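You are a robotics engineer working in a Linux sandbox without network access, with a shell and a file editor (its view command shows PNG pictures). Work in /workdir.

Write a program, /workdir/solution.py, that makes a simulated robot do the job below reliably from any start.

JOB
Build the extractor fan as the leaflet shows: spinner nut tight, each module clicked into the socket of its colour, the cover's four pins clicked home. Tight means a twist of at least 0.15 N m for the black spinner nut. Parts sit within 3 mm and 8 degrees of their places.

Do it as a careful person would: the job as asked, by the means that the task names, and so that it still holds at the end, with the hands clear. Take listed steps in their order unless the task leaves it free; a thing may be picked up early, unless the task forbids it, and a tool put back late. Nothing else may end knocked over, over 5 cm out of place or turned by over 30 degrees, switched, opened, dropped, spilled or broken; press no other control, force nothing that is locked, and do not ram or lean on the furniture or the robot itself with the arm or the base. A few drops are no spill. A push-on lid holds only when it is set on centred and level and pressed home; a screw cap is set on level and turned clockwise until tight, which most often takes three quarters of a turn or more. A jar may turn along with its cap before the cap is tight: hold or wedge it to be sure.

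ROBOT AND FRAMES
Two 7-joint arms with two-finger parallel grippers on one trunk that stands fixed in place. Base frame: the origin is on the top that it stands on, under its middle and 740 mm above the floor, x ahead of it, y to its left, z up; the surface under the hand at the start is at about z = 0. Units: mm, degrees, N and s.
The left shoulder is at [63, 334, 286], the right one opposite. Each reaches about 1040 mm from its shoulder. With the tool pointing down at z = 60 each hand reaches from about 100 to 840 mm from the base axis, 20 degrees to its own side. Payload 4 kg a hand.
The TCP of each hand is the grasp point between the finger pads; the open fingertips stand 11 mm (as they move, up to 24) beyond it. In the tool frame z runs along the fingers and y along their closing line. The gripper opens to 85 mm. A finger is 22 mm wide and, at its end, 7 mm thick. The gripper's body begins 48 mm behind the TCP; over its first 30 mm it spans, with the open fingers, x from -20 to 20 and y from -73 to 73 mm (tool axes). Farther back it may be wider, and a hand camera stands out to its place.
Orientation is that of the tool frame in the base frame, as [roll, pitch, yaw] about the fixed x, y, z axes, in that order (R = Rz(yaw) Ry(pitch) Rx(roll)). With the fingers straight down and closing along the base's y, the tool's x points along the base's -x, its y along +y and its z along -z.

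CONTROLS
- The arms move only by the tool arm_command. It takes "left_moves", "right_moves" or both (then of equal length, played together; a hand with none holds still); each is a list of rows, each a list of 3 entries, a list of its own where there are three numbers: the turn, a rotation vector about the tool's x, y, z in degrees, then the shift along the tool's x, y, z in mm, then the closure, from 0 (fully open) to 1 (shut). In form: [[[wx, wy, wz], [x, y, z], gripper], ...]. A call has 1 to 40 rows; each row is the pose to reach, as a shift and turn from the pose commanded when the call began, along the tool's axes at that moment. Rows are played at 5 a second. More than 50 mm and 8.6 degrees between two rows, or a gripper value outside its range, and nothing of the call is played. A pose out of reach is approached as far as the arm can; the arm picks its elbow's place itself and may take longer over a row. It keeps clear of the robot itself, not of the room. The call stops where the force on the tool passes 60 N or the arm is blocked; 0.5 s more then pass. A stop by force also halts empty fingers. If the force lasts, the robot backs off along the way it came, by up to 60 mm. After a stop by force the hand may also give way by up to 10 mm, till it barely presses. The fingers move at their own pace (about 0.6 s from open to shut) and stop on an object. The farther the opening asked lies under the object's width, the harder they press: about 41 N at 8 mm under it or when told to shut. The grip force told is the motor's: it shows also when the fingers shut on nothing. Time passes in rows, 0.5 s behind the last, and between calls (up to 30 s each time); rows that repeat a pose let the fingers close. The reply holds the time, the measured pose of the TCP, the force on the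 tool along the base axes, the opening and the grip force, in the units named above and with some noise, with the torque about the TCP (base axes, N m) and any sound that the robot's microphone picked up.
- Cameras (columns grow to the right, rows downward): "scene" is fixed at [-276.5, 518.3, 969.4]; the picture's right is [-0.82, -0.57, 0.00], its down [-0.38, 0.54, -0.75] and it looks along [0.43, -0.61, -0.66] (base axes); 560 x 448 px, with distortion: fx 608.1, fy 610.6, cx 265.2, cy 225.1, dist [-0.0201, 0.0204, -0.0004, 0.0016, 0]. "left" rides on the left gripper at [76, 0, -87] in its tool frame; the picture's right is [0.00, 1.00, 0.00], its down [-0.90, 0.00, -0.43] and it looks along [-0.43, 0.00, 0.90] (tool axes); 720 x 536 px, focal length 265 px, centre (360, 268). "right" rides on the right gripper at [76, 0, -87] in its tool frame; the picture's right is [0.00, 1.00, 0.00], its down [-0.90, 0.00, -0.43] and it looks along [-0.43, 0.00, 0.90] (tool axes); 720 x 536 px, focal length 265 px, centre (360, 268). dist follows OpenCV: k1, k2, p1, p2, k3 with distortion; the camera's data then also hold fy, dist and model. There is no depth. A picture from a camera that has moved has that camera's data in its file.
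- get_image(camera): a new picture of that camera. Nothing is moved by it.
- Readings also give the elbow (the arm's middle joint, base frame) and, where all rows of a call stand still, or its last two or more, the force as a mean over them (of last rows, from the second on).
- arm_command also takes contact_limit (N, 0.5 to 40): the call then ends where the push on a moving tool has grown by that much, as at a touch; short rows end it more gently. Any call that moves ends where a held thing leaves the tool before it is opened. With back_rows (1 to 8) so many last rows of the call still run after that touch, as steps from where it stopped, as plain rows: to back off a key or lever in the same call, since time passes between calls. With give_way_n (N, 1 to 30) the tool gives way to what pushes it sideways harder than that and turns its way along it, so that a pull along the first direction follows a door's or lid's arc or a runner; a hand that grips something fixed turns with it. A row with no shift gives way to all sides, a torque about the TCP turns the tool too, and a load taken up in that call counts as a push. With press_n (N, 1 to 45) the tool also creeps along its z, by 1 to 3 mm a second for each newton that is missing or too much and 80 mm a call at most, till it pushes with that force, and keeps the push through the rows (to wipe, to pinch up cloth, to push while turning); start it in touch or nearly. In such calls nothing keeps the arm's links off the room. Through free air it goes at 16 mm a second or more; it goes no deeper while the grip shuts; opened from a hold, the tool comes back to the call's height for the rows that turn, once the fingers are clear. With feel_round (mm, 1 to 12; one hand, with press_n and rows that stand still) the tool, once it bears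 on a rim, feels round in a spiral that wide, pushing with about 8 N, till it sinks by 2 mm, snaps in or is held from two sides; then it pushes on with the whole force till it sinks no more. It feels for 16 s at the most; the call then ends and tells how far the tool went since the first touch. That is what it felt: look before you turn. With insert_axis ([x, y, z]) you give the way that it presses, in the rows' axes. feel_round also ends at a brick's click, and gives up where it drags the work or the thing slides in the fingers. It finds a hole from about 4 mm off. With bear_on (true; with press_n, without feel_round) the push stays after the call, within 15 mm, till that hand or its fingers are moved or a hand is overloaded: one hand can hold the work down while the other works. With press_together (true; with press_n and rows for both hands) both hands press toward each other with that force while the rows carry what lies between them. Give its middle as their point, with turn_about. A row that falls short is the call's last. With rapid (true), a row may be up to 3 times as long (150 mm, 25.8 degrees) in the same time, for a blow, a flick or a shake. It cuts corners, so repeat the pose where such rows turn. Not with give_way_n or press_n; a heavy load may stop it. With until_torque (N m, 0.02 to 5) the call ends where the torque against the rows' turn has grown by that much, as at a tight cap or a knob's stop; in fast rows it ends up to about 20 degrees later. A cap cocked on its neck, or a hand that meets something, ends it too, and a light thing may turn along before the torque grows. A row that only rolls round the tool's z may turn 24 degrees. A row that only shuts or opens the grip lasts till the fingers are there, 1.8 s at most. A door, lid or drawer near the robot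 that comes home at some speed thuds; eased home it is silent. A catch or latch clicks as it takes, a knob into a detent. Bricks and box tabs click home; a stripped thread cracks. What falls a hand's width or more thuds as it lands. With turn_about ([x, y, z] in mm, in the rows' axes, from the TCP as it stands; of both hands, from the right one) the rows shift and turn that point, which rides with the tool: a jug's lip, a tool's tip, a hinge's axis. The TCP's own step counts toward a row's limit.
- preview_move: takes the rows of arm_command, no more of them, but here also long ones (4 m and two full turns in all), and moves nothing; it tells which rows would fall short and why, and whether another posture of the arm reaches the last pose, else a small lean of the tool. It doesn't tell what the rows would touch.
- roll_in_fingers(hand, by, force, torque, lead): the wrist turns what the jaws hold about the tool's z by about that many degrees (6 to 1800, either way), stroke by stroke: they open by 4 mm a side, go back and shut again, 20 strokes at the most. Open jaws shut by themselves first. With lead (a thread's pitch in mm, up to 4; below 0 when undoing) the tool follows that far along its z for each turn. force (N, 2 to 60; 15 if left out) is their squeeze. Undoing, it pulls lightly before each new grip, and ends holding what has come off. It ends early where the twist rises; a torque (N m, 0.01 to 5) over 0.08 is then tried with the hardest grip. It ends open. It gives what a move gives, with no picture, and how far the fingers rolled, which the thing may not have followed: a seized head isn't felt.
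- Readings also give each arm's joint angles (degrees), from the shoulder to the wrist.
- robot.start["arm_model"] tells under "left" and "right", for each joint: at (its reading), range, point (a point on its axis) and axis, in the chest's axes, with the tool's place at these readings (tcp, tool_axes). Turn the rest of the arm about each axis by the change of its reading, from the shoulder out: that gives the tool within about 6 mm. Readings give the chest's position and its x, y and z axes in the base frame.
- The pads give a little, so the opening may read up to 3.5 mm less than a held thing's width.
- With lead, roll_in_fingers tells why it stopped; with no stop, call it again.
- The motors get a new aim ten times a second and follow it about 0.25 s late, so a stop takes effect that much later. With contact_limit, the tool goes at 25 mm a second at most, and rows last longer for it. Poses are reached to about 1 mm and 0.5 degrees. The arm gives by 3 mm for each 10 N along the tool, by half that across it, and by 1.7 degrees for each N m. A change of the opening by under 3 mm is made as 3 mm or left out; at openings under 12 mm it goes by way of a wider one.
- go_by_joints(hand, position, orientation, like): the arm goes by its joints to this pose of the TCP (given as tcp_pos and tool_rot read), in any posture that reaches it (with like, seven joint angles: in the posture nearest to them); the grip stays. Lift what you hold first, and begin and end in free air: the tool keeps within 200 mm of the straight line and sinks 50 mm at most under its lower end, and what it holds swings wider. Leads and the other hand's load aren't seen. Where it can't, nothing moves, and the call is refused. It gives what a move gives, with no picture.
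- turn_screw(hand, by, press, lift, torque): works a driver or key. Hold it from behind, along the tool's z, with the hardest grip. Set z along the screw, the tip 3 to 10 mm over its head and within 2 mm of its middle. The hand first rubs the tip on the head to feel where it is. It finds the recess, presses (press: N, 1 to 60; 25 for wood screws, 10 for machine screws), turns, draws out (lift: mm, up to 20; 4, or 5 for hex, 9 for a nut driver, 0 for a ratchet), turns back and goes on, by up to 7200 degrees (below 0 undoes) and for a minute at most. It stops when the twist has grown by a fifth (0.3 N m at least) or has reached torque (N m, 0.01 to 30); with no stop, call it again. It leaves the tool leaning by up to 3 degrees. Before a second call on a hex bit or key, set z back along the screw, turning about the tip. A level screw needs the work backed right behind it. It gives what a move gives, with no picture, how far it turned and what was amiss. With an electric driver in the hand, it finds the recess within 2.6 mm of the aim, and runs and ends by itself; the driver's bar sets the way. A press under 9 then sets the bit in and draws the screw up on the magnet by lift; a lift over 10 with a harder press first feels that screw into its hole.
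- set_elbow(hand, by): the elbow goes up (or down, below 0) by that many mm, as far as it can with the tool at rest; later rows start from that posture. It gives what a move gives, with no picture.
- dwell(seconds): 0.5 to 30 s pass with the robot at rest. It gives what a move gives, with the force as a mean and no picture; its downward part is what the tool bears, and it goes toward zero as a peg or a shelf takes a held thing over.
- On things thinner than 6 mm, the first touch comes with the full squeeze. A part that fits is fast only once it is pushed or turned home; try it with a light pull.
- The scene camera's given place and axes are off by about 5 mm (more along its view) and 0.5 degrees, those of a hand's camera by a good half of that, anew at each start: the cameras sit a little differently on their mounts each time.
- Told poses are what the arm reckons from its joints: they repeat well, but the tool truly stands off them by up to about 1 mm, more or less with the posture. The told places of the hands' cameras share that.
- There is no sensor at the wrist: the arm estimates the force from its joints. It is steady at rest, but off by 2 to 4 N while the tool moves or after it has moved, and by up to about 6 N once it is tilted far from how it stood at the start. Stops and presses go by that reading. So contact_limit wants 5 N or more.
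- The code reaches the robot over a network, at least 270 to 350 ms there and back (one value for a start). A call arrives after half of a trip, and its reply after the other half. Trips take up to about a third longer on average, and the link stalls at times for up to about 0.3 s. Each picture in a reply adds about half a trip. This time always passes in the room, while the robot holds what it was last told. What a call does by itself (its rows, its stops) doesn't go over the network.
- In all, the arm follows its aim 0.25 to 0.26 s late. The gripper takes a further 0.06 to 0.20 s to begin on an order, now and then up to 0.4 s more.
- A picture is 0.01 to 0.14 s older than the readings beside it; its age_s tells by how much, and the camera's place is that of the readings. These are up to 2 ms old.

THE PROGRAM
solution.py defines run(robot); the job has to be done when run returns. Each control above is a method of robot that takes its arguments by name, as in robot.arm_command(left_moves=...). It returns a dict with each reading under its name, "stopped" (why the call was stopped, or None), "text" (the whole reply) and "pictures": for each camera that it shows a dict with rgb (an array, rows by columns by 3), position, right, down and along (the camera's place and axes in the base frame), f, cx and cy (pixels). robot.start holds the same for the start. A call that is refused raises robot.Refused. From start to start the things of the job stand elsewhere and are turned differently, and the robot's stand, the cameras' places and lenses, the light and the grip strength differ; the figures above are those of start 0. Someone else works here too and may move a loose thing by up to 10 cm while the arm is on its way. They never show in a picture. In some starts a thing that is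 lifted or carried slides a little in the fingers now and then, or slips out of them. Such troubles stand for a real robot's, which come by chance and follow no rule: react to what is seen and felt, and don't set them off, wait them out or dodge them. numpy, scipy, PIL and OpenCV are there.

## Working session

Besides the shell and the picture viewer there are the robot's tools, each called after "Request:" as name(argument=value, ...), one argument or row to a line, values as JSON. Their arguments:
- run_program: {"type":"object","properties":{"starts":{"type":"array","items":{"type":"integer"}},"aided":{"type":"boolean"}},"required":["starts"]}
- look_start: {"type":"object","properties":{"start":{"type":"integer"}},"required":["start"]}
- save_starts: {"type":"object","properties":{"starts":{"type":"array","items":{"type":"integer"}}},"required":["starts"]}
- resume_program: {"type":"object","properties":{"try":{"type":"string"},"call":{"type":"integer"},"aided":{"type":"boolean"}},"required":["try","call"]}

Start 0 reads:
time_s: 0.0
left_tcp_pos: [540.8, -51.9, 299.2]
left_tool_rot: [179.9, 0.0, 179.9]
left_wrist_force: [0.0, 0.0, 0.0]
left_moment: [0.0, 0.0, 0.0]
left_grip_width: 85.1
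left_finger_force: 0.0
left_joint angles: [35.2, 46.2, -9.9, 38.8, 7.2, 95.5, 138.6]
left_elbow: [309.9, 159.8, 578.2]
right_tcp_pos: [380.2, -498.6, 378.3]
right_tool_rot: [-180.0, 0.0, -180.0]
right_wrist_force: [0.0, 0.0, 0.0]
right_moment: [0.0, 0.0, 0.0]
right_grip_width: 85.1
right_finger_force: 0.1
right_joint angles: [-0.1, 6.5, 32.2, 87.2, -3.5, 87.2, -147.7]
right_elbow: [110.8, -335.9, 703.2]
chest position: [-0.1, 0.3, 285.8]
chest axes: [[1.0, 0.0, 0.0], [0.0, 1.0, 0.0], [0.0, 0.0, 1.0]]
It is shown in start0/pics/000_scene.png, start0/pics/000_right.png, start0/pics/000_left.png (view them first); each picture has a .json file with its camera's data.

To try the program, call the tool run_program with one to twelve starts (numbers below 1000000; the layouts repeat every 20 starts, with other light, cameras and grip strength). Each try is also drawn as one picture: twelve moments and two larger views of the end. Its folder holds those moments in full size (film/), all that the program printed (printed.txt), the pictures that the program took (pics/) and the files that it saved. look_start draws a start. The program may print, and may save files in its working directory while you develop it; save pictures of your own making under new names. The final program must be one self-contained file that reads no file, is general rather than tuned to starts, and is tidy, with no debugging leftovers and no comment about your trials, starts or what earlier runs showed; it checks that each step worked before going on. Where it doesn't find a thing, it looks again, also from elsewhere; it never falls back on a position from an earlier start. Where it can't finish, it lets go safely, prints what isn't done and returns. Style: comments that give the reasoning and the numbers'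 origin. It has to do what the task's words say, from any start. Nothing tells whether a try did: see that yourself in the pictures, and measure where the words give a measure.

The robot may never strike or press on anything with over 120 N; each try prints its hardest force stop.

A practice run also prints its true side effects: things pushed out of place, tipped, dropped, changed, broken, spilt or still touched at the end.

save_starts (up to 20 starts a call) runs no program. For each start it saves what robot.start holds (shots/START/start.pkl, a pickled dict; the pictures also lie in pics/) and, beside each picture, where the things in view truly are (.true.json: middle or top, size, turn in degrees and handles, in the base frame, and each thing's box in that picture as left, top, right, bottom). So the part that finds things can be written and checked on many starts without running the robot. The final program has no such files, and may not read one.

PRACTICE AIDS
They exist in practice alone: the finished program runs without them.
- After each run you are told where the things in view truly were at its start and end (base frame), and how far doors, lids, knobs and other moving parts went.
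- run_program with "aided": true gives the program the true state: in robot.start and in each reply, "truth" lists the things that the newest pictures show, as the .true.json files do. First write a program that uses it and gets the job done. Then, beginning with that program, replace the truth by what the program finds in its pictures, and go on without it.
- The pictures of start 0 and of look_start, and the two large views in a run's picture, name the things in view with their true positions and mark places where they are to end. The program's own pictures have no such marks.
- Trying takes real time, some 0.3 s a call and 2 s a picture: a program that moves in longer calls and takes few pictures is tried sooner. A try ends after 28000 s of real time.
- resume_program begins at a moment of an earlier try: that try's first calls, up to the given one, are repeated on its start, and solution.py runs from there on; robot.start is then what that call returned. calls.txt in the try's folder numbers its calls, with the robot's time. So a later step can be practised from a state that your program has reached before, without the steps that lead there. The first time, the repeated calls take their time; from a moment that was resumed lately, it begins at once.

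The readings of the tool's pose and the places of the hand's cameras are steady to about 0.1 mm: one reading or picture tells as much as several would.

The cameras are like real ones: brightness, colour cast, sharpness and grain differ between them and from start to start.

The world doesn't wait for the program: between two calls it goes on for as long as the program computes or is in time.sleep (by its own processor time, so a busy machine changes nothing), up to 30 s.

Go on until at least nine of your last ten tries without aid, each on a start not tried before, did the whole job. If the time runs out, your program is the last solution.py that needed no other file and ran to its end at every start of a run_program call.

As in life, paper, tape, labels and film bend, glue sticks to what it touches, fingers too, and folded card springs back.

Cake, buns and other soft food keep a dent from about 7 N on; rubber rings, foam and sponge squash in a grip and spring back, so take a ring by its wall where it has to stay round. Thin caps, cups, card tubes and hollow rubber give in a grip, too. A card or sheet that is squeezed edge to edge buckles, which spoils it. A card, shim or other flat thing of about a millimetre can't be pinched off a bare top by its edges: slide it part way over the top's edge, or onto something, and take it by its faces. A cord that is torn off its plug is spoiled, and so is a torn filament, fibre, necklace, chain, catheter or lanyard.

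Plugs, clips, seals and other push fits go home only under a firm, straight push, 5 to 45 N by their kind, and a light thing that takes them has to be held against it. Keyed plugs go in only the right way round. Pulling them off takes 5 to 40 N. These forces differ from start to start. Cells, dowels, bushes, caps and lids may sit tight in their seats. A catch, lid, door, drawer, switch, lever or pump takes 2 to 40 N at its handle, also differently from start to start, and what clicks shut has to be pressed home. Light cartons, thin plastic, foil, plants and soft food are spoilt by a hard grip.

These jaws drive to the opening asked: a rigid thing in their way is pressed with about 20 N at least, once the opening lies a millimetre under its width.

```bash
cd /workdir; ls -laR . | head -50; cat start0/pics/*.json; nproc; free -g; python3 -V; pip list 2>/dev/null
```

```text
.:
total 16
drwxr-xr-x  4 agent agent 4096 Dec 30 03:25 .
drwxr-xr-x 22 root  root  4096 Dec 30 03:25 ..
drwxr-xr-x  2 agent agent 4096 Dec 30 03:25 pics
drwxr-xr-x  3 agent agent 4096 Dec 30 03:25 start0

./pics:
total 8
drwxr-xr-x 2 agent agent 4096 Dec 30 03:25 .
drwxr-xr-x 4 agent agent 4096 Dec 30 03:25 ..

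./start0:
total 12
drwxr-xr-x 3 agent agent 4096 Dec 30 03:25 .
drwxr-xr-x 4 agent agent 4096 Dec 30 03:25 ..
drwxr-xr-x 2 agent agent 4096 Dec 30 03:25 pics

./start0/pics:
total 1508
drwxr-xr-x 2 agent agent   4096 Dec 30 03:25 .
drwxr-xr-x 3 agent agent   4096 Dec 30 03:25 ..
-rw-r--r-- 1 agent agent    192 Jan  1  1970 000_left.json
-rw-r--r-- 1 agent agent 568480 Jan  1  1970 000_left.png
-rw-r--r-- 1 agent agent    193 Jan  1  1970 000_right.json
-rw-r--r-- 1 agent agent 558971 Jan  1  1970 000_right.png
-rw-r--r-- 1 agent agent    275 Jan  1  1970 000_scene.json
-rw-r--r-- 1 agent agent 389853 Jan  1  1970 000_scene.png
{"position": [463.9, -52.6, 385.9], "right": [0.0022, 1.0, 0.0012], "down": [0.9019, -0.0026, 0.4318], "along": [0.4318, 0.0001, -0.9019], "f": 264.6, "cx": 360.0, "cy": 268.0, "age_s": 0.015}{"position": [304.9, -497.6, 464.9], "right": [0.0012, 1.0, 0.0001], "down": [0.9023, -0.0012, 0.4311], "along": [0.4311, -0.0004, -0.9023], "f": 264.6, "cx": 360.0, "cy": 268.0, "age_s": 0.02}{"position": [-276.5, 518.3, 969.4], "right": [-0.8189, -0.5739, 0.0], "down": [-0.381, 0.5436, -0.7479], "along": [0.4292, -0.6125, -0.6638], "f": 608.1, "cx": 265.2, "cy": 225.1, "fy": 610.6, "dist": [-0.0201, 0.0204, -0.0004, 0.0016, 0], "model": "radial", "age_s": 0.097}2
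               total        used        free      shared  buff/cache   available
Mem:               3           0           3           0           0           3
Swap:              0           0           0
Python 3.13.15
```

View /workdir/start0/pics/000_scene.png

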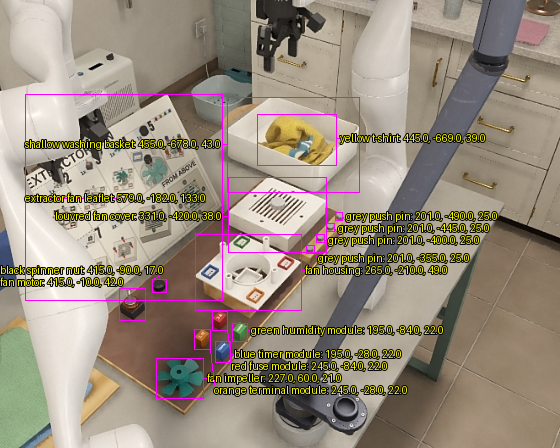

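View /workdir/start0/pics/000_right.png

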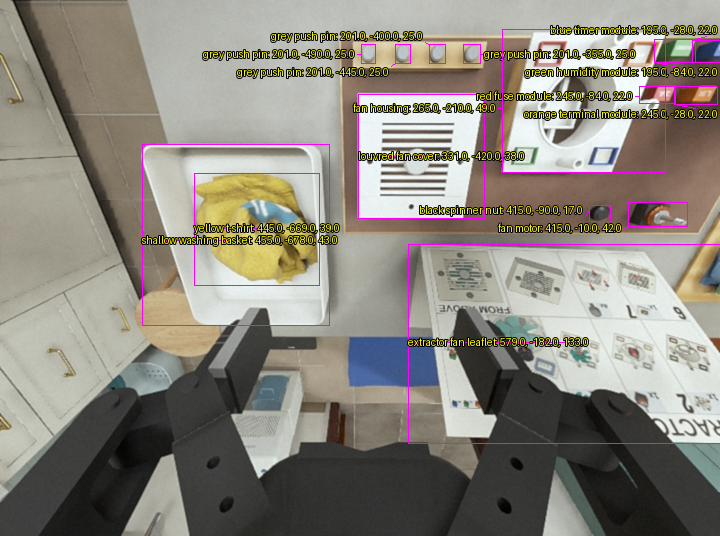

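View /workdir/start0/pics/000_left.png

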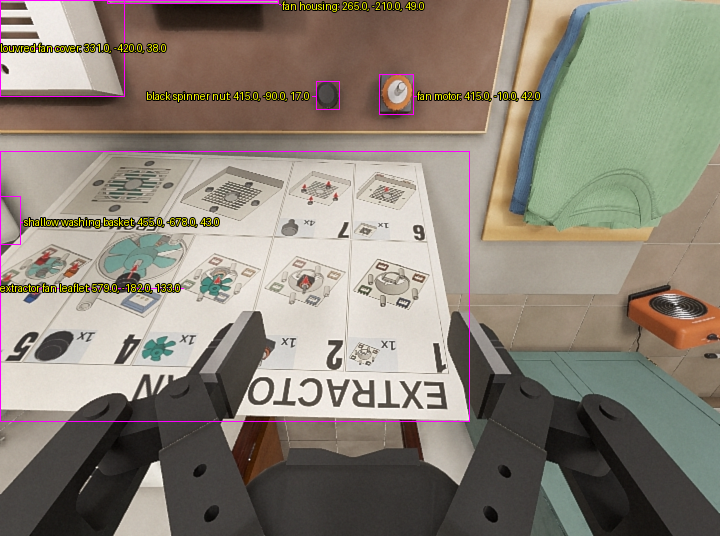

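Request:
save_starts(
  starts=[0,1,2,3,4,5,6,7,8,9,10,11,12,13,14,15,16,17,18,19],
)

```text
shots/0: start.pkl, pics/000_scene.true.json, pics/000_right.true.json, pics/000_left.true.json
shots/1: start.pkl, pics/000_scene.true.json, pics/000_right.true.json, pics/000_left.true.json
shots/2: start.pkl, pics/000_scene.true.json, pics/000_right.true.json, pics/000_left.true.json
shots/3: start.pkl, pics/000_scene.true.json, pics/000_right.true.json, pics/000_left.true.json
shots/4: start.pkl, pics/000_scene.true.json, pics/000_right.true.json, pics/000_left.true.json
shots/5: start.pkl, pics/000_scene.true.json, pics/000_right.true.json, pics/000_left.true.json
shots/6: start.pkl, pics/000_scene.true.json, pics/000_right.true.json, pics/000_left.true.json
shots/7: start.pkl, pics/000_scene.true.json, pics/000_right.true.json, pics/000_left.true.json
shots/8: start.pkl, pics/000_scene.true.json, pics/000_right.true.json, pics/000_left.true.json
shots/9: start.pkl, pics/000_scene.true.json, pics/000_right.true.json, pics/000_left.true.json
shots/10: start.pkl, pics/000_scene.true.json, pics/000_right.true.json, pics/000_left.true.json
shots/11: start.pkl, pics/000_scene.true.json, pics/000_right.true.json, pics/000_left.true.json
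shots/12: start.pkl, pics/000_scene.true.json, pics/000_right.true.json, pics/000_left.true.json
shots/13: start.pkl, pics/000_scene.true.json, pics/000_right.true.json, pics/000_left.true.json
shots/14: start.pkl, pics/000_scene.true.json, pics/000_right.true.json, pics/000_left.true.json
shots/15: start.pkl, pics/000_scene.true.json, pics/000_right.true.json, pics/000_left.true.json
shots/16: start.pkl, pics/000_scene.true.json, pics/000_right.true.json, pics/000_left.true.json
shots/17: start.pkl, pics/000_scene.true.json, pics/000_right.true.json, pics/000_left.true.json
shots/18: start.pkl, pics/000_scene.true.json, pics/000_right.true.json, pics/000_left.true.json
shots/19: start.pkl, pics/000_scene.true.json, pics/000_right.true.json, pics/000_left.true.json
```

```bash
cd /workdir; ls -R shots | head -30; cat shots/0/pics/000_scene.true.json; python3 -c "
import pickle
d=pickle.load(open('shots/0/start.pkl','rb'))
for k,v in d.items():
    if k!='pictures': print(k,v)
print({k:{a:(b if a!='rgb' else b.shape) for a,b in v.items()} for k,v in d['pictures'].items()})
"; python3 -c "import cv2,scipy,numpy,PIL;print(cv2.__version__,scipy.__version__,numpy.__version__,PIL.__version__)"; python3 -c "import matplotlib"
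```

```text
shots:
0
1
10
11
12
13
14
15
16
17
18
19
2
3
4
5
6
7
8
9

shots/0:
pics
start.pkl

shots/0/pics:
000_left.json
000_left.png
000_left.true.json
{"time_s": 0.0, "things": [{"name": "fan motor", "centre": [415.0, -10.0, 42.0], "size": [36.0, 36.0, 66.0], "yaw": -90.0, "tilt": 0, "foot_top_z": [9.0, 75.0], "box": [119, 288, 145, 320]}, {"name": "fan impeller", "centre": [227.0, 60.0, 21.0], "size": [87.0, 82.0, 23.0], "yaw": -90.0, "tilt": 0, "foot_top_z": [9.0, 32.0], "box": [156, 358, 203, 398]}, {"name": "louvred fan cover", "centre": [331.0, -420.0, 38.0], "size": [167.0, 167.0, 57.0], "yaw": -90.0, "tilt": 0, "foot_top_z": [9.0, 66.0], "box": [228, 177, 326, 252]}, {"name": "black spinner nut", "centre": [415.0, -90.0, 17.0], "size": [26.0, 26.0, 16.0], "yaw": -90.0, "tilt": 0, "foot_top_z": [9.0, 25.0], "box": [152, 279, 166, 292]}, {"name": "blue timer module", "centre": [195.0, -28.0, 22.0], "size": [24.0, 18.0, 26.0], "yaw": -90.0, "tilt": 0, "foot_top_z": [9.0, 35.0], "box": [215, 341, 230, 362]}, {"name": "green humidity module", "centre": [195.0, -84.0, 22.0], "size": [24.0, 18.0, 26.0], "yaw": -90.0, "tilt": 0, "foot_top_z": [9.0, 35.0], "box": [232, 323, 247, 341]}, {"name": "orange terminal module", "centre": [245.0, -28.0, 22.0], "size": [24.0, 18.0, 26.0], "yaw": -90.0, "tilt": 0, "foot_top_z": [9.0, 35.0], "box": [194, 329, 210, 349]}, {"name": "red fuse module", "centre": [245.0, -84.0, 22.0], "size": [24.0, 18.0, 26.0], "yaw": -90.0, "tilt": 0, "foot_top_z": [9.0, 35.0], "box": [212, 311, 227, 330]}, {"name": "grey push pin", "centre": [201.0, -355.0, 25.0], "size": [18.0, 18.0, 28.0], "yaw": -90.0, "tilt": 0, "foot_top_z": [11.0, 39.0], "box": [306, 245, 314, 253]}, {"name": "grey push pin", "centre": [201.0, -400.0, 25.0], "size": [18.0, 18.0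, 28.0], "yaw": -90.0, "tilt": 0, "foot_top_z": [11.0, 39.0], "box": [316, 234, 324, 242]}, {"name": "grey push pin", "centre": [201.0, -445.0, 25.0], "size": [18.0, 18.0, 28.0], "yaw": -90.0, "tilt": 0, "foot_top_z": [11.0, 39.0], "box": [326, 223, 334, 231]}, {"name": "grey push pin", "centre": [201.0, -490.0, 25.0], "size": [18.0, 18.0, 28.0], "yaw": -90.0, "tilt": 0, "foot_top_z": [11.0, 39.0], "box": [335, 212, 342, 220]}, {"name": "extractor fan leaflet", "centre": [579.0, -182.0, 133.0], "size": [420.0, 193.0, 265.0], "yaw": -92.0, "tilt": 0, "foot_top_z": [0.0, 265.0], "box": [25, 94, 222, 300]}, {"name": "yellow t-shirt", "centre": [445.0, -669.0, 39.0], "corners": [[545.0, -698.0, 10.0], [509.0, -568.0, 11.0], [360.0, -631.0, 14.0], [377.0, -778.0, 8.0]], "top_z": 131.0, "own_corners": [[440.0, -750.0, 6.0], [422.0, -674.0, 5.0], [543.0, -653.0, 5.0], [372.0, -730.0, 7.0]], "lies_open": 0.17, "neck": [498.0, -577.0, 6.0], "box": [257, 114, 336, 165]}, {"name": "shallow washing basket", "centre": [455.0, -678.0, 43.0], "size": [230.0, 292.0, 85.0], "yaw": -90.0, "tilt": 0, "foot_top_z": [0.0, 85.0], "box": [227, 97, 359, 192]}, {"name": "fan housing", "centre": [265.0, -210.0, 49.0], "size": [160.0, 160.0, 80.0], "yaw": -90.0, "tilt": 0, "foot_top_z": [10.0, 89.0], "box": [195, 234, 301, 310]}]}stopped None
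text time_s: 0.0
left_tcp_pos: [540.8, -51.9, 299.2]
left_tool_rot: [179.9, 0.0, 179.9]
left_wrist_force: [0.0, 0.0, 0.0]
left_moment: [0.0, 0.0, 0.0]
left_grip_width: 85.1
left_finger_force: 0.0
left_joint angles: [35.2, 46.2, -9.9, 38.8, 7.2, 95.5, 138.6]
left_elbow: [309.9, 159.8, 578.2]
right_tcp_pos: [380.2, -498.6, 378.3]
right_tool_rot: [-180.0, 0.0, -180.0]
right_wrist_force: [0.0, 0.0, 0.0]
right_moment: [0.0, 0.0, 0.0]
right_grip_width: 85.1
right_finger_force: 0.1
right_joint angles: [-0.1, 6.5, 32.2, 87.2, -3.5, 87.2, -147.7]
right_elbow: [110.8, -335.9, 703.2]
chest position: [-0.1, 0.3, 285.8]
chest axes: [[1.0, 0.0, 0.0], [0.0, 1.0, 0.0], [0.0, 0.0, 1.0]]
time_s 0.0
left_tcp_pos [540.8, -51.9, 299.2]
left_tool_rot [179.9, 0.0, 179.9]
left_wrist_force [0.0, 0.0, 0.0]
left_moment [0.0, 0.0, 0.0]
left_grip_width 85.1
left_finger_force 0.0
left_joint angles [35.2, 46.2, -9.9, 38.8, 7.2, 95.5, 138.6]
left_elbow [309.9, 159.8, 578.2]
right_tcp_pos [380.2, -498.6, 378.3]
right_tool_rot [-180.0, 0.0, -180.0]
right_wrist_force [0.0, 0.0, 0.0]
right_moment [0.0, 0.0, 0.0]
right_grip_width 85.1
right_finger_force 0.1
right_joint angles [-0.1, 6.5, 32.2, 87.2, -3.5, 87.2, -147.7]
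right_elbow [110.8, -335.9, 703.2]
chest position [-0.1, 0.3, 285.8]
chest axes [[1.0, 0.0, 0.0], [0.0, 1.0, 0.0], [0.0, 0.0, 1.0]]
arm_model {'left': {'at': [35.24, 46.16, -9.9, 38.76, 7.24, 95.47, 138.63], 'range': [[-175.0, 175.0], [-126.0, 126.0], [-175.0, 175.0], [2.0, 145.0], [-175.0, 175.0], [-117.0, 117.0], [-175.0, 175.0]], 'point': [[60.0, 330.0, -128.3], [63.1, 334.4, 0.0], [190.7, 252.0, 145.7], [310.4, 159.8, 292.3], [461.7, 17.7, 312.9], [540.6, -52.2, 323.0], [540.6, -52.1, 155.5]], 'axis': [[0.0, 0.0, -1.0], [0.577, 0.8167, 0.0], [0.5891, -0.4162, 0.6926], [0.6657, 0.7358, -0.124], [0.7461, -0.659, 0.0952], [0.6619, 0.7496, 0.0013], [0.0008, 0.0011, -1.0]], 'slides': [False, False, False, False, False, False, False], 'tcp': [540.7, -52.0, 13.5], 'tool_axes': [[-1.0, 0.0012, -0.0008], [0.0012, 1.0, 0.0011], [0.0008, 0.0011, -1.0]]}, 'right': {'at': [-0.12, 6.54, 32.18, 87.23, -3.48, 87.24, -147.72], 'range': [[-175.0, 175.0], [-126.0, 126.0], [-175.0, 175.0], [2.0, 145.0], [-175.0, 175.0], [-117.0, 117.0], [-175.0, 175.0]], 'point': [[60.0, -330.0, -128.3], [60.0, -335.4, 0.0], [83.9, -341.8, 209.0], [111.3, -336.5, 417.7], [290.6, -442.3, 407.2], [380.2, -498.7, 402.1], [380.3, -498.5, 234.7]], 'axis': [[0.0, 0.0, 1.0], [0.0021, 1.0, 0.0], [-0.1139, 0.0002, -0.9935], [0.5309, 0.8453, -0.0607], [-0.8443, 0.5337, 0.0482], [0.5343, 0.8453, 0.0], [0.0, 0.0, 1.0]], 'slides': [False, False, False, False, False, False, False], 'tcp': [380.2, -498.5, 92.6], 'tool_axes': [[-1.0, 0.0003, 0.0], [0.0003, 1.0, 0.0], [0.0, 0.0, -1.0]]}}
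{'scene': {'position': array([-276.5,  518.3,  969.4]), 'right': array([-0.8189, -0.5739,  0.    ]), 'down': array([-0.381 ,  0.5436, -0.7479]), 'along': array([ 0.4292, -0.6125, -0.6638]), 'f': 608.1, 'cx': 265.2, 'cy': 225.1, 'fy': 610.6, 'dist': array([-0.0201,  0.0204, -0.0004,  0.0016,  0.    ]), 'model': 'radial', 'age_s': 0.097, 'rgb': (448, 560, 3)}, 'right': {'position': array([ 304.9, -497.6,  464.9]), 'right': array([1.2e-03, 1.0e+00, 1.0e-04]), 'down': array([ 0.9023, -0.0012,  0.4311]), 'along': array([ 4.311e-01, -4.000e-04, -9.023e-01]), 'f': 264.6, 'cx': 360.0, 'cy': 268.0, 'age_s': 0.02, 'rgb': (536, 720, 3)}, 'left': {'position': array([463.9, -52.6, 385.9]), 'right': array([0.0022, 1.    , 0.0012]), 'down': array([ 0.9019, -0.0026,  0.4318]), 'along': array([ 4.318e-01,  1.000e-04, -9.019e-01]), 'f': 264.6, 'cx': 360.0, 'cy': 268.0, 'age_s': 0.015, 'rgb': (536, 720, 3)}}
4.12.0 1.16.1 2.3.5 12.3.0Traceback (most recent call last):
  File "<string>", line 1, in <module>
    import matplotlib
ModuleNotFoundError: No module named 'matplotlib'
```

```bash
cd /workdir; mkdir -p dev v; cat > dev/common.py <<'E'
import pickle,json,numpy as np,cv2,glob,os
def load(s): return pickle.load(open(f'/workdir/shots/{s}/start.pkl','rb'))
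def truth(s):
    out={}
    for c in ('scene','left','right'):
        for t in json.load(open(f'/workdir/shots/{s}/pics/000_{c}.true.json'))['things']:
            out[(t['name'],tuple(t['centre']))]=t
    return list(out.values())
def save(n,rgb): cv2.imwrite(f'/workdir/v/{n}.png',np.ascontiguousarray(rgb[...,::-1]))
def grid(ims,n):
    h=max(i.shape[0] for i in ims);w=max(i.shape[1] for i in ims)
    ims=[np.pad(i,((0,h-i.shape[0]),(0,w-i.shape[1]),(0,0))) for i in ims]
    while len(ims)%n: ims.append(np.zeros_like(ims[0]))
    return np.vstack([np.hstack(ims[i:i+n]) for i in range(0,len(ims),n)])
E
cd dev; python3 -c "
from common import *
for s in range(20):
    d=load(s)
    print(s,d['left_tcp_pos'],d['left_tool_rot'],d['right_tcp_pos'],d['right_tool_rot'],d['chest position'],d['pictures']['scene']['position'], d['pictures']['left']['f'],d['pictures']['right']['f'])
    print('   ',' | '.join(f\"{t['name'].split()[0] if 'module' in t['name'] else t['name'].split()[-1]} {','.join(str(int(x)) for x in t['centre'])} {t.get('yaw',0):.0f}\" for t in truth(s)))
for k in range(2):
    save(f'sc{k}',grid([load(s)['pictures']['scene']['rgb'] for s in range(k*9,k*9+9)],3))
"
```

```text
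0 [540.8, -51.9, 299.2] [179.9, 0.0, 179.9] [380.2, -498.6, 378.3] [-180.0, 0.0, -180.0] [-0.1, 0.3, 285.8] [-276.5  518.3  969.4] 264.6 264.6
    motor 415,-10,42 -90 | impeller 227,60,21 -90 | cover 331,-420,38 -90 | nut 415,-90,17 -90 | blue 195,-28,22 -90 | green 195,-84,22 -90 | orange 245,-28,22 -90 | red 245,-84,22 -90 | pin 201,-355,25 -90 | pin 201,-400,25 -90 | pin 201,-445,25 -90 | pin 201,-490,25 -90 | leaflet 579,-182,133 -92 | t-shirt 445,-669,39 0 | basket 455,-678,43 -90 | housing 265,-210,49 -90
1 [543.1, 13.0, 295.0] [-180.0, 0.0, -180.0] [472.2, -509.9, 337.9] [-179.9, 0.2, 180.0] [0.0, -0.1, 285.7] [-233.3  364.8  615.1] 264.6 264.6
    motor 415,-10,42 -90 | impeller 227,60,21 -90 | cover 331,-420,38 -90 | nut 415,-90,17 -90 | blue 195,-28,22 -90 | green 195,-84,22 -90 | orange 245,-28,22 -90 | red 245,-84,22 -90 | pin 201,-355,25 -90 | pin 201,-400,25 -90 | pin 201,-445,25 -90 | pin 201,-490,25 -90 | leaflet 578,-234,133 -89 | t-shirt 450,-667,39 0 | basket 460,-676,43 -91 | t-shirt 456,265,40 -89
2 [459.7, 19.0, 386.0] [-180.0, 0.0, -180.0] [430.6, -587.5, 339.8] [180.0, 0.0, -180.0] [0.1, 0.1, 285.6] [ 34.6 259.3 901.5] 264.6 264.6
    motor 415,-10,42 -90 | impeller 227,60,21 -90 | cover 331,-420,38 -90 | nut 415,-90,17 -90 | blue 195,-28,22 -90 | green 195,-84,22 -90 | orange 245,-28,22 -90 | red 245,-84,22 -90 | pin 201,-355,25 -90 | pin 201,-400,25 -90 | pin 201,-445,25 -90 | pin 201,-490,25 -90 | t-shirt 492,-659,39 0 | basket 502,-667,43 -89 | leaflet 574,-193,133 -89 | t-shirt 456,265,40 -89
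3 [542.8, -37.7, 299.4] [179.8, 0.2, 179.5] [367.9, -495.8, 352.5] [-180.0, 0.0, 180.0] [0.1, -0.1, 285.8] [ -3.2 326.9 783.9] 264.6 264.6
    motor 415,-10,42 -90 | impeller 227,60,21 -90 | cover 331,-420,38 -90 | nut 415,-90,17 -90 | blue 195,-28,22 -90 | green 195,-84,22 -90 | orange 245,-28,22 -90 | red 245,-84,22 -90 | pin 201,-355,25 -90 | pin 201,-400,25 -90 | pin 201,-445,25 -90 | pin 201,-490,25 -90 | leaflet 579,-131,133 -88 | t-shirt 414,-656,39 0 | basket 424,-665,43 -90 | t-shirt 456,265,40 -89
4 [456.4, -57.2, 375.5] [180.0, 0.0, 180.0] [403.7, -479.5, 294.7] [-180.0, 0.0, -180.0] [-0.0, -0.1, 285.7] [ 12.  299.2 840.8] 264.6 264.6
    motor 415,-10,42 -90 | impeller 227,60,21 -90 | cover 331,-420,38 -90 | nut 415,-90,17 -90 | blue 195,-28,22 -90 | green 195,-84,22 -90 | orange 245,-28,22 -90 | red 245,-84,22 -90 | pin 201,-355,25 -90 | pin 201,-400,25 -90 | pin 201,-445,25 -90 | pin 201,-490,25 -90 | t-shirt 489,-667,39 0 | basket 498,-676,43 -91 | leaflet 580,-253,133 -93 | housing 265,-210,49 -90
5 [458.6, -35.6, 375.1] [-180.0, 0.0, 180.0] [335.3, -314.1, 370.7] [-180.0, 0.0, 180.0] [0.0, 0.0, 285.8] [-302.7  531.4  969.3] 264.6 264.6
    motor 415,-10,42 -90 | impeller 227,60,21 -90 | cover 331,-420,38 -90 | nut 415,-90,17 -90 | blue 195,-28,22 -90 | green 195,-84,22 -90 | orange 245,-28,22 -90 | red 245,-84,22 -90 | pin 201,-355,25 -90 | pin 201,-400,25 -90 | pin 201,-445,25 -90 | pin 201,-490,25 -90 | housing 265,-210,49 -90 | board 315,-210,25 -90 | leaflet 593,-246,133 -88 | t-shirt 456,265,40 -89
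6 [538.2, -74.8, 299.2] [180.0, 0.0, 180.0] [409.7, -474.9, 350.6] [180.0, 0.0, 179.9] [-0.0, -0.1, 285.9] [-119.   186.7  833.4] 264.6 264.6
    motor 415,-10,42 -90 | impeller 227,60,21 -90 | cover 331,-420,38 -90 | nut 415,-90,17 -90 | blue 195,-28,22 -90 | green 195,-84,22 -90 | orange 245,-28,22 -90 | red 245,-84,22 -90 | pin 201,-355,25 -90 | pin 201,-400,25 -90 | pin 201,-445,25 -90 | pin 201,-490,25 -90 | leaflet 576,-230,133 -92 | t-shirt 430,-662,39 0 | basket 440,-672,43 -91 | housing 265,-210,49 -90
7 [455.3, -65.4, 385.3] [180.0, 0.0, 180.0] [487.5, -460.4, 279.5] [-179.9, 0.1, -179.9] [0.1, 0.0, 285.8] [ -31.4 -870.6  633.9] 264.6 264.6
    motor 415,-10,42 -90 | impeller 227,60,21 -90 | cover 331,-420,38 -90 | nut 415,-90,17 -90 | blue 195,-28,22 -90 | green 195,-84,22 -90 | orange 245,-28,22 -90 | red 245,-84,22 -90 | pin 201,-355,25 -90 | pin 201,-400,25 -90 | pin 201,-445,25 -90 | pin 201,-490,25 -90 | t-shirt 451,-669,39 0 | basket 461,-678,43 -90 | leaflet 569,-196,133 -90 | board 315,-210,25 -90
8 [542.7, -25.0, 304.9] [-180.0, 0.0, 180.0] [452.6, -500.2, 345.4] [-179.9, 0.1, -180.0] [-0.0, -0.1, 285.6] [  47.7 -848.3  695.3] 264.6 264.6
    motor 415,-10,42 -90 | impeller 227,60,21 -90 | cover 331,-420,38 -90 | nut 415,-90,17 -90 | blue 195,-28,22 -90 | green 195,-84,22 -90 | orange 245,-28,22 -90 | red 245,-84,22 -90 | pin 201,-355,25 -90 | pin 201,-400,25 -90 | pin 201,-445,25 -90 | pin 201,-490,25 -90 | leaflet 577,-164,133 -92 | t-shirt 445,-669,39 0 | basket 455,-678,43 -90 | t-shirt 456,265,40 -89
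9 [459.0, -27.1, 385.9] [-180.0, 0.0, 180.0] [375.0, -457.2, 329.7] [179.9, 0.0, 179.8] [0.1, 0.1, 285.8] [-122.1  214.5  843.7] 264.6 264.6
    motor 415,-10,42 -90 | impeller 227,60,21 -90 | cover 331,-420,38 -90 | nut 415,-90,17 -90 | blue 195,-28,22 -90 | green 195,-84,22 -90 | orange 245,-28,22 -90 | red 245,-84,22 -90 | pin 201,-355,25 -90 | pin 201,-400,25 -90 | pin 201,-445,25 -90 | pin 201,-490,25 -90 | t-shirt 436,-657,39 0 | leaflet 586,-180,133 -89 | basket 445,-666,43 -90 | housing 265,-210,49 -90
10 [458.8, -34.1, 385.9] [180.0, 0.0, 180.0] [439.1, -512.6, 291.5] [180.0, 0.0, 180.0] [-0.0, 0.1, 285.8] [ -25.2 -889.2  611.7] 264.6 264.6
    motor 415,-10,42 -90 | impeller 227,60,21 -90 | cover 331,-420,38 -90 | nut 415,-90,17 -90 | blue 195,-28,22 -90 | green 195,-84,22 -90 | orange 245,-28,22 -90 | red 245,-84,22 -90 | pin 201,-355,25 -90 | pin 201,-400,25 -90 | pin 201,-445,25 -90 | pin 201,-490,25 -90 | t-shirt 444,-668,39 0 | basket 454,-677,43 -90 | leaflet 586,-235,133 -93 | housing 265,-210,49 -90
11 [539.2, -66.5, 294.0] [180.0, 0.0, -180.0] [415.1, -467.6, 382.5] [180.0, 0.0, 180.0] [-0.0, 0.1, 285.8] [-51.8 256.  821.5] 264.6 264.6
    motor 415,-10,42 -90 | impeller 227,60,21 -90 | cover 331,-420,38 -90 | nut 415,-90,17 -90 | blue 195,-28,22 -90 | green 195,-84,22 -90 | orange 245,-28,22 -90 | red 245,-84,22 -90 | pin 201,-355,25 -90 | pin 201,-400,25 -90 | pin 201,-445,25 -90 | pin 201,-490,25 -90 | leaflet 585,-136,133 -89 | t-shirt 410,-669,39 0 | housing 265,-210,49 -90 | board 315,-210,25 -90
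12 [543.0, 10.7, 287.2] [-180.0, 0.0, 179.9] [428.7, -553.5, 284.0] [-180.0, 0.1, 179.9] [-0.0, -0.1, 285.8] [ 72.5 242.8 873.9] 264.6 264.6
    motor 415,-10,42 -90 | impeller 227,60,21 -90 | cover 331,-420,38 -90 | nut 415,-90,17 -90 | blue 195,-28,22 -90 | green 195,-84,22 -90 | orange 245,-28,22 -90 | red 245,-84,22 -90 | pin 201,-355,25 -90 | pin 201,-400,25 -90 | pin 201,-445,25 -90 | pin 201,-490,25 -90 | leaflet 592,-141,133 -92 | t-shirt 458,-657,39 0 | basket 467,-666,43 -90 | t-shirt 456,265,40 -89
13 [543.1, 20.5, 284.9] [-180.0, 0.0, 180.0] [455.3, -455.8, 370.0] [180.0, 0.0, -179.9] [0.0, 0.0, 285.9] [ 38.2 317.  813. ] 264.6 264.6
    motor 415,-10,42 -90 | impeller 227,60,21 -90 | cover 331,-420,38 -90 | nut 415,-90,17 -90 | blue 195,-28,22 -90 | green 195,-84,22 -90 | orange 245,-28,22 -90 | red 245,-84,22 -90 | pin 201,-355,25 -90 | pin 201,-400,25 -90 | pin 201,-445,25 -90 | pin 201,-490,25 -90 | leaflet 594,-214,133 -91 | t-shirt 456,265,40 -89 | t-shirt 454,257,19 -91 | board 455,258,5 -90
14 [455.9, -55.0, 377.2] [179.9, -0.1, 179.9] [385.8, -453.3, 369.7] [179.9, 0.1, 179.5] [0.2, -0.0, 285.9] [ -3.8 302.2 830.4] 264.6 264.6
    motor 415,-10,42 -90 | impeller 227,60,21 -90 | cover 331,-420,38 -90 | nut 415,-90,17 -90 | blue 195,-28,22 -90 | green 195,-84,22 -90 | orange 245,-28,22 -90 | red 245,-84,22 -90 | pin 201,-355,25 -90 | pin 201,-400,25 -90 | pin 201,-445,25 -90 | pin 201,-490,25 -90 | leaflet 592,-149,133 -89 | t-shirt 394,-656,39 0 | basket 404,-664,43 -90 | housing 265,-210,49 -90
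15 [459.5, -16.6, 385.9] [180.0, 0.0, 180.0] [415.9, -520.8, 328.7] [-179.9, 0.0, 180.0] [0.1, -0.0, 285.9] [-150.8  221.4  813.2] 264.6 264.6
    motor 415,-10,42 -90 | impeller 227,60,21 -90 | cover 331,-420,38 -90 | nut 415,-90,17 -90 | blue 195,-28,22 -90 | green 195,-84,22 -90 | orange 245,-28,22 -90 | red 245,-84,22 -90 | pin 201,-355,25 -90 | pin 201,-400,25 -90 | pin 201,-445,25 -90 | pin 201,-490,25 -90 | t-shirt 454,-662,39 0 | basket 464,-671,43 -91 | leaflet 588,-223,133 -93 | housing 265,-210,49 -90
16 [542.7, -19.4, 316.6] [-180.0, 0.0, 179.9] [494.3, -492.6, 345.1] [-180.0, 0.0, 180.0] [0.0, 0.2, 285.7] [-223.3  267.1  744.8] 264.6 264.6
    motor 415,-10,42 -90 | impeller 227,60,21 -90 | cover 331,-420,38 -90 | nut 415,-90,17 -90 | blue 195,-28,22 -90 | green 195,-84,22 -90 | orange 245,-28,22 -90 | red 245,-84,22 -90 | pin 201,-355,25 -90 | pin 201,-400,25 -90 | pin 201,-445,25 -90 | leaflet 585,-107,133 -90 | t-shirt 426,-658,39 0 | basket 436,-667,43 -90 | t-shirt 456,265,40 -89 | t-shirt 454,257,19 -91
17 [457.9, -41.7, 363.2] [-180.0, 0.0, 180.0] [368.5, -507.4, 369.9] [180.0, 0.0, 180.0] [-0.1, 0.0, 285.8] [-102.1  220.5  842.4] 264.6 264.6
    motor 415,-10,42 -90 | impeller 227,60,21 -90 | cover 331,-420,38 -90 | nut 415,-90,17 -90 | blue 195,-28,22 -90 | green 195,-84,22 -90 | orange 245,-28,22 -90 | red 245,-84,22 -90 | pin 201,-355,25 -90 | pin 201,-400,25 -90 | pin 201,-445,25 -90 | pin 201,-490,25 -90 | leaflet 593,-203,133 -91 | t-shirt 413,-657,39 0 | basket 422,-666,43 -92 | housing 265,-210,49 -90
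18 [457.2, -50.2, 385.8] [180.0, 0.0, -180.0] [455.2, -420.0, 365.2] [180.0, 0.0, 180.0] [0.0, -0.1, 285.7] [-106.8  291.2  786.3] 264.6 264.6
    motor 415,-10,42 -90 | impeller 227,60,21 -90 | cover 331,-420,38 -90 | nut 415,-90,17 -90 | blue 195,-28,22 -90 | green 195,-84,22 -90 | orange 245,-28,22 -90 | red 245,-84,22 -90 | pin 201,-355,25 -90 | pin 201,-400,25 -90 | pin 201,-445,25 -90 | pin 201,-490,25 -90 | leaflet 598,-167,133 -88 | t-shirt 406,-655,39 0 | basket 416,-664,43 -89 | housing 265,-210,49 -90
19 [543.5, -3.4, 286.5] [-180.0, 0.0, -180.0] [401.6, -437.1, 351.4] [180.0, 0.0, 179.9] [0.0, 0.0, 285.7] [ -2.7 370.2 740.7] 264.6 264.6
    motor 415,-10,42 -90 | impeller 227,60,21 -90 | cover 331,-420,38 -90 | nut 415,-90,17 -90 | blue 195,-28,22 -90 | green 195,-84,22 -90 | orange 245,-28,22 -90 | red 245,-84,22 -90 | pin 201,-355,25 -90 | pin 201,-400,25 -90 | pin 201,-445,25 -90 | pin 201,-490,25 -90 | leaflet 594,-166,133 -89 | t-shirt 456,265,40 -89 | t-shirt 411,-657,39 0 | t-shirt 454,257,19 -91
```

View /workdir/v/sc0.png

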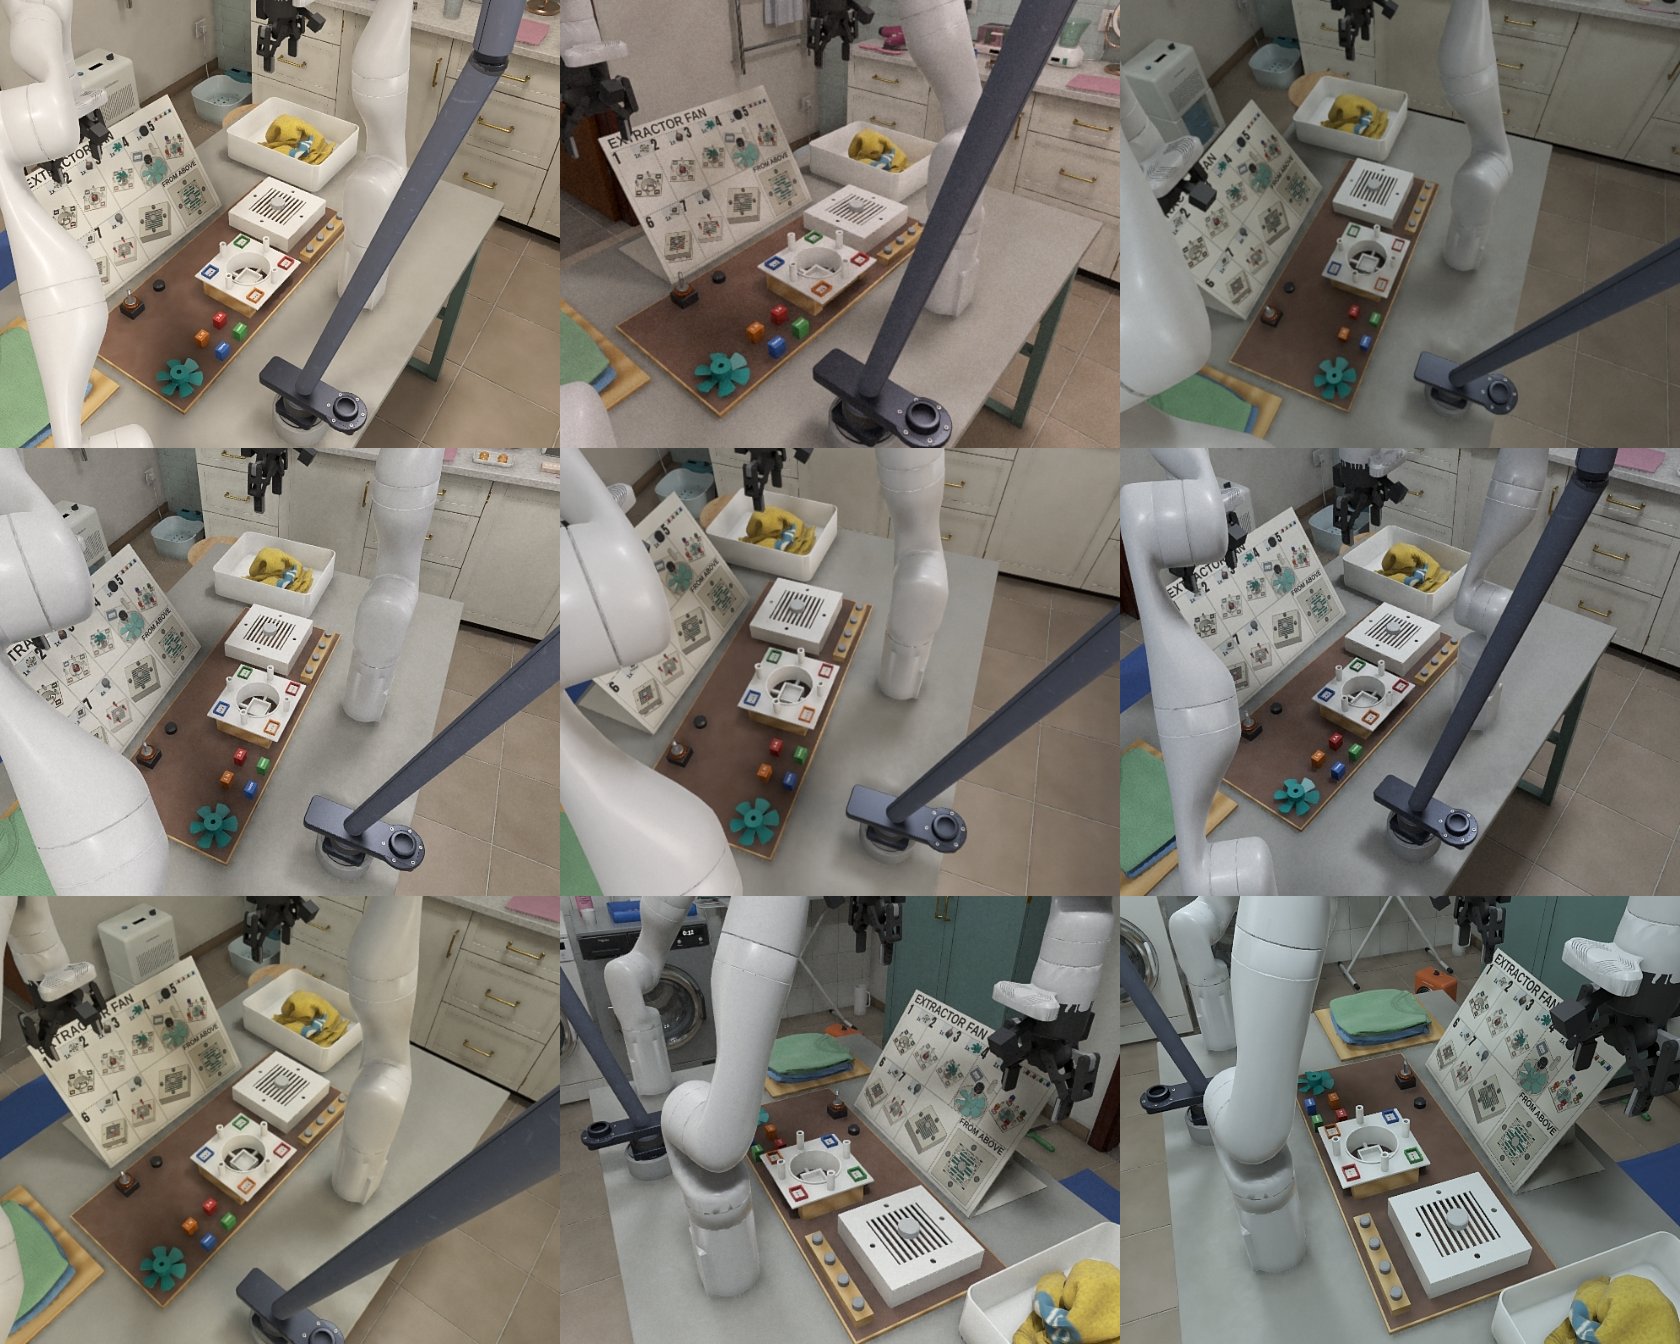

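```bash
cd /workdir; cat > dev/base.py <<'E'
import numpy as np, cv2, pickle, time
from scipy.spatial.transform import Rotation as Rot

def down(yaw=0.0):
    # fingers down; yaw 0: camera on the -x side, jaws close along y
    return (Rot.from_euler('z',yaw,degrees=True)*Rot.from_euler('xyz',[180,0,180],degrees=True))
class Arm:
    def __init__(s,robot,name):
        s.r=robot;s.n=name;s.g=0.0;s.upd(robot.start)
        s.g=max(0,1-s.w/85) if s.w<84 else 0
    def upd(s,rep):
        s.rep=rep
        s.p=np.array(rep[s.n+'_tcp_pos'],float);s.R=Rot.from_euler('xyz',rep[s.n+'_tool_rot'],degrees=True)
        s.w=rep[s.n+'_grip_width'];s.f=np.array(rep[s.n+'_wrist_force'])
    def rows(s,p,R,g,step=40,turn=8,hold=0):
        d=s.R.inv().apply(np.array(p,float)-s.p);w=(s.R.inv()*R).as_rotvec(degrees=True)
        n=int(max(1,np.ceil(np.linalg.norm(d)/step),np.ceil(np.linalg.norm(w)/turn)))
        return [[(w*min(k,n)/n).tolist(),(d*min(k,n)/n).tolist(),g] for k in range(1,n+1+hold)]
    def go(s,p=None,R=None,g=None,step=40,turn=8,hold=0,**kw):
        if g is not None: s.g=g
        p=s.p if p is None else p;R=s.R if R is None else R
        rows=s.rows(p,R,s.g,step,turn,hold)
        t=time.time()
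        rep=s.r.arm_command(**{s.n+'_moves':rows[:40]},**kw);s.upd(rep)
        print(s.n,'go',np.round(p,1),'->',s.p,rep[s.n+'_tool_rot'],'w',s.w,'F',s.f,'stop',rep['stopped'],'pics',list(rep.get('pictures',{})),'t',rep['time_s'],rep[s.n+'_joint angles'])
        if len(rows)>40 and not rep['stopped']: return s.go(p,R,None,step,turn,hold,**kw)
        return rep
    def snap(s,name):
        rep=s.r.get_image(camera=s.n)
        pic=dict(rep['pictures'][s.n]);pic['rgb']=np.array(pic['rgb'])
        pic['tcp']=s.p;pic['rot']=s.R.as_matrix();pic['truth']=rep.get('truth')
        pickle.dump(pic,open(f'x_{name}.pkl','wb'))
        cv2.imwrite(f'x_{name}.png',pic['rgb'][...,::-1])
        return pic
E
cat dev/base.py > solution.py; cat >> solution.py <<'E'
def run(robot):
    L=Arm(robot,'left');R=Arm(robot,'right')
    print(robot.start.keys())
    print([a for a in dir(robot) if not a.startswith('_')])
    rep=L.go([400,60,300],down(0))
    print(rep['text']);print(rep.keys())
    # leaflet views
    for i,(y,z) in enumerate([(-60,215),(-180,215),(-300,215),(-60,120),(-180,120),(-300,120)]):
        Rr=Rot.from_euler('y',-40,degrees=True)*down(0)
        Rr=Rot.from_euler('y',-85,degrees=True)*down(180)
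        x=483+z*0.5-75
        if i==0:
            L.go([380,0,300],down(90)); L.go([380,-60,300],down(170)); L.go([400,-60,280],Rr)
        if i==3: L.go([420,-60,215],Rr)
        if i>=3: break
        L.go([x,y,z-50],Rr)
        L.snap(f'leaf{i}')
E
cat dev/base.py > solution.py; cat >> solution.py <<'E'
def run(robot):
    L=Arm(robot,'left');R=Arm(robot,'right')
    print(robot.start.keys())
    print([a for a in dir(robot) if not a.startswith('_')])
    rep=L.go([400,60,300],down(0))
    print(rep['text']);print(rep.keys())
    R.go([380,-560,380],down(0))
    Rr=Rot.from_euler('y',-25,degrees=True)*down(0)
    for i,(y,z) in enumerate([(-60,200),(-180,200),(-300,200),(-300,110),(-180,110),(-60,110)]):
        x=483+z*0.5-60
        L.go([x,y,z],Rr)
        L.snap(f'leaf{i}')
    L.go([400,-60,200],down(0))
    for i,(x,y,z) in enumerate([(415,-50,110),(300,-210,140),(265,-210,120),(245,-56,70),(250,60,70)]):
        L.go([L.p[0],L.p[1],160]);L.go([x,y,160]);L.go([x,y,z])
        L.snap(f'part{i}')
    L.go([300,100,250])
    for i,(x,y,z) in enumerate([(350,-420,130),(240,-420,100)]):
        R.go([x,y,200]);R.go([x,y,z])
        R.snap(f'partr{i}')
E
```

```text
(no output)
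```

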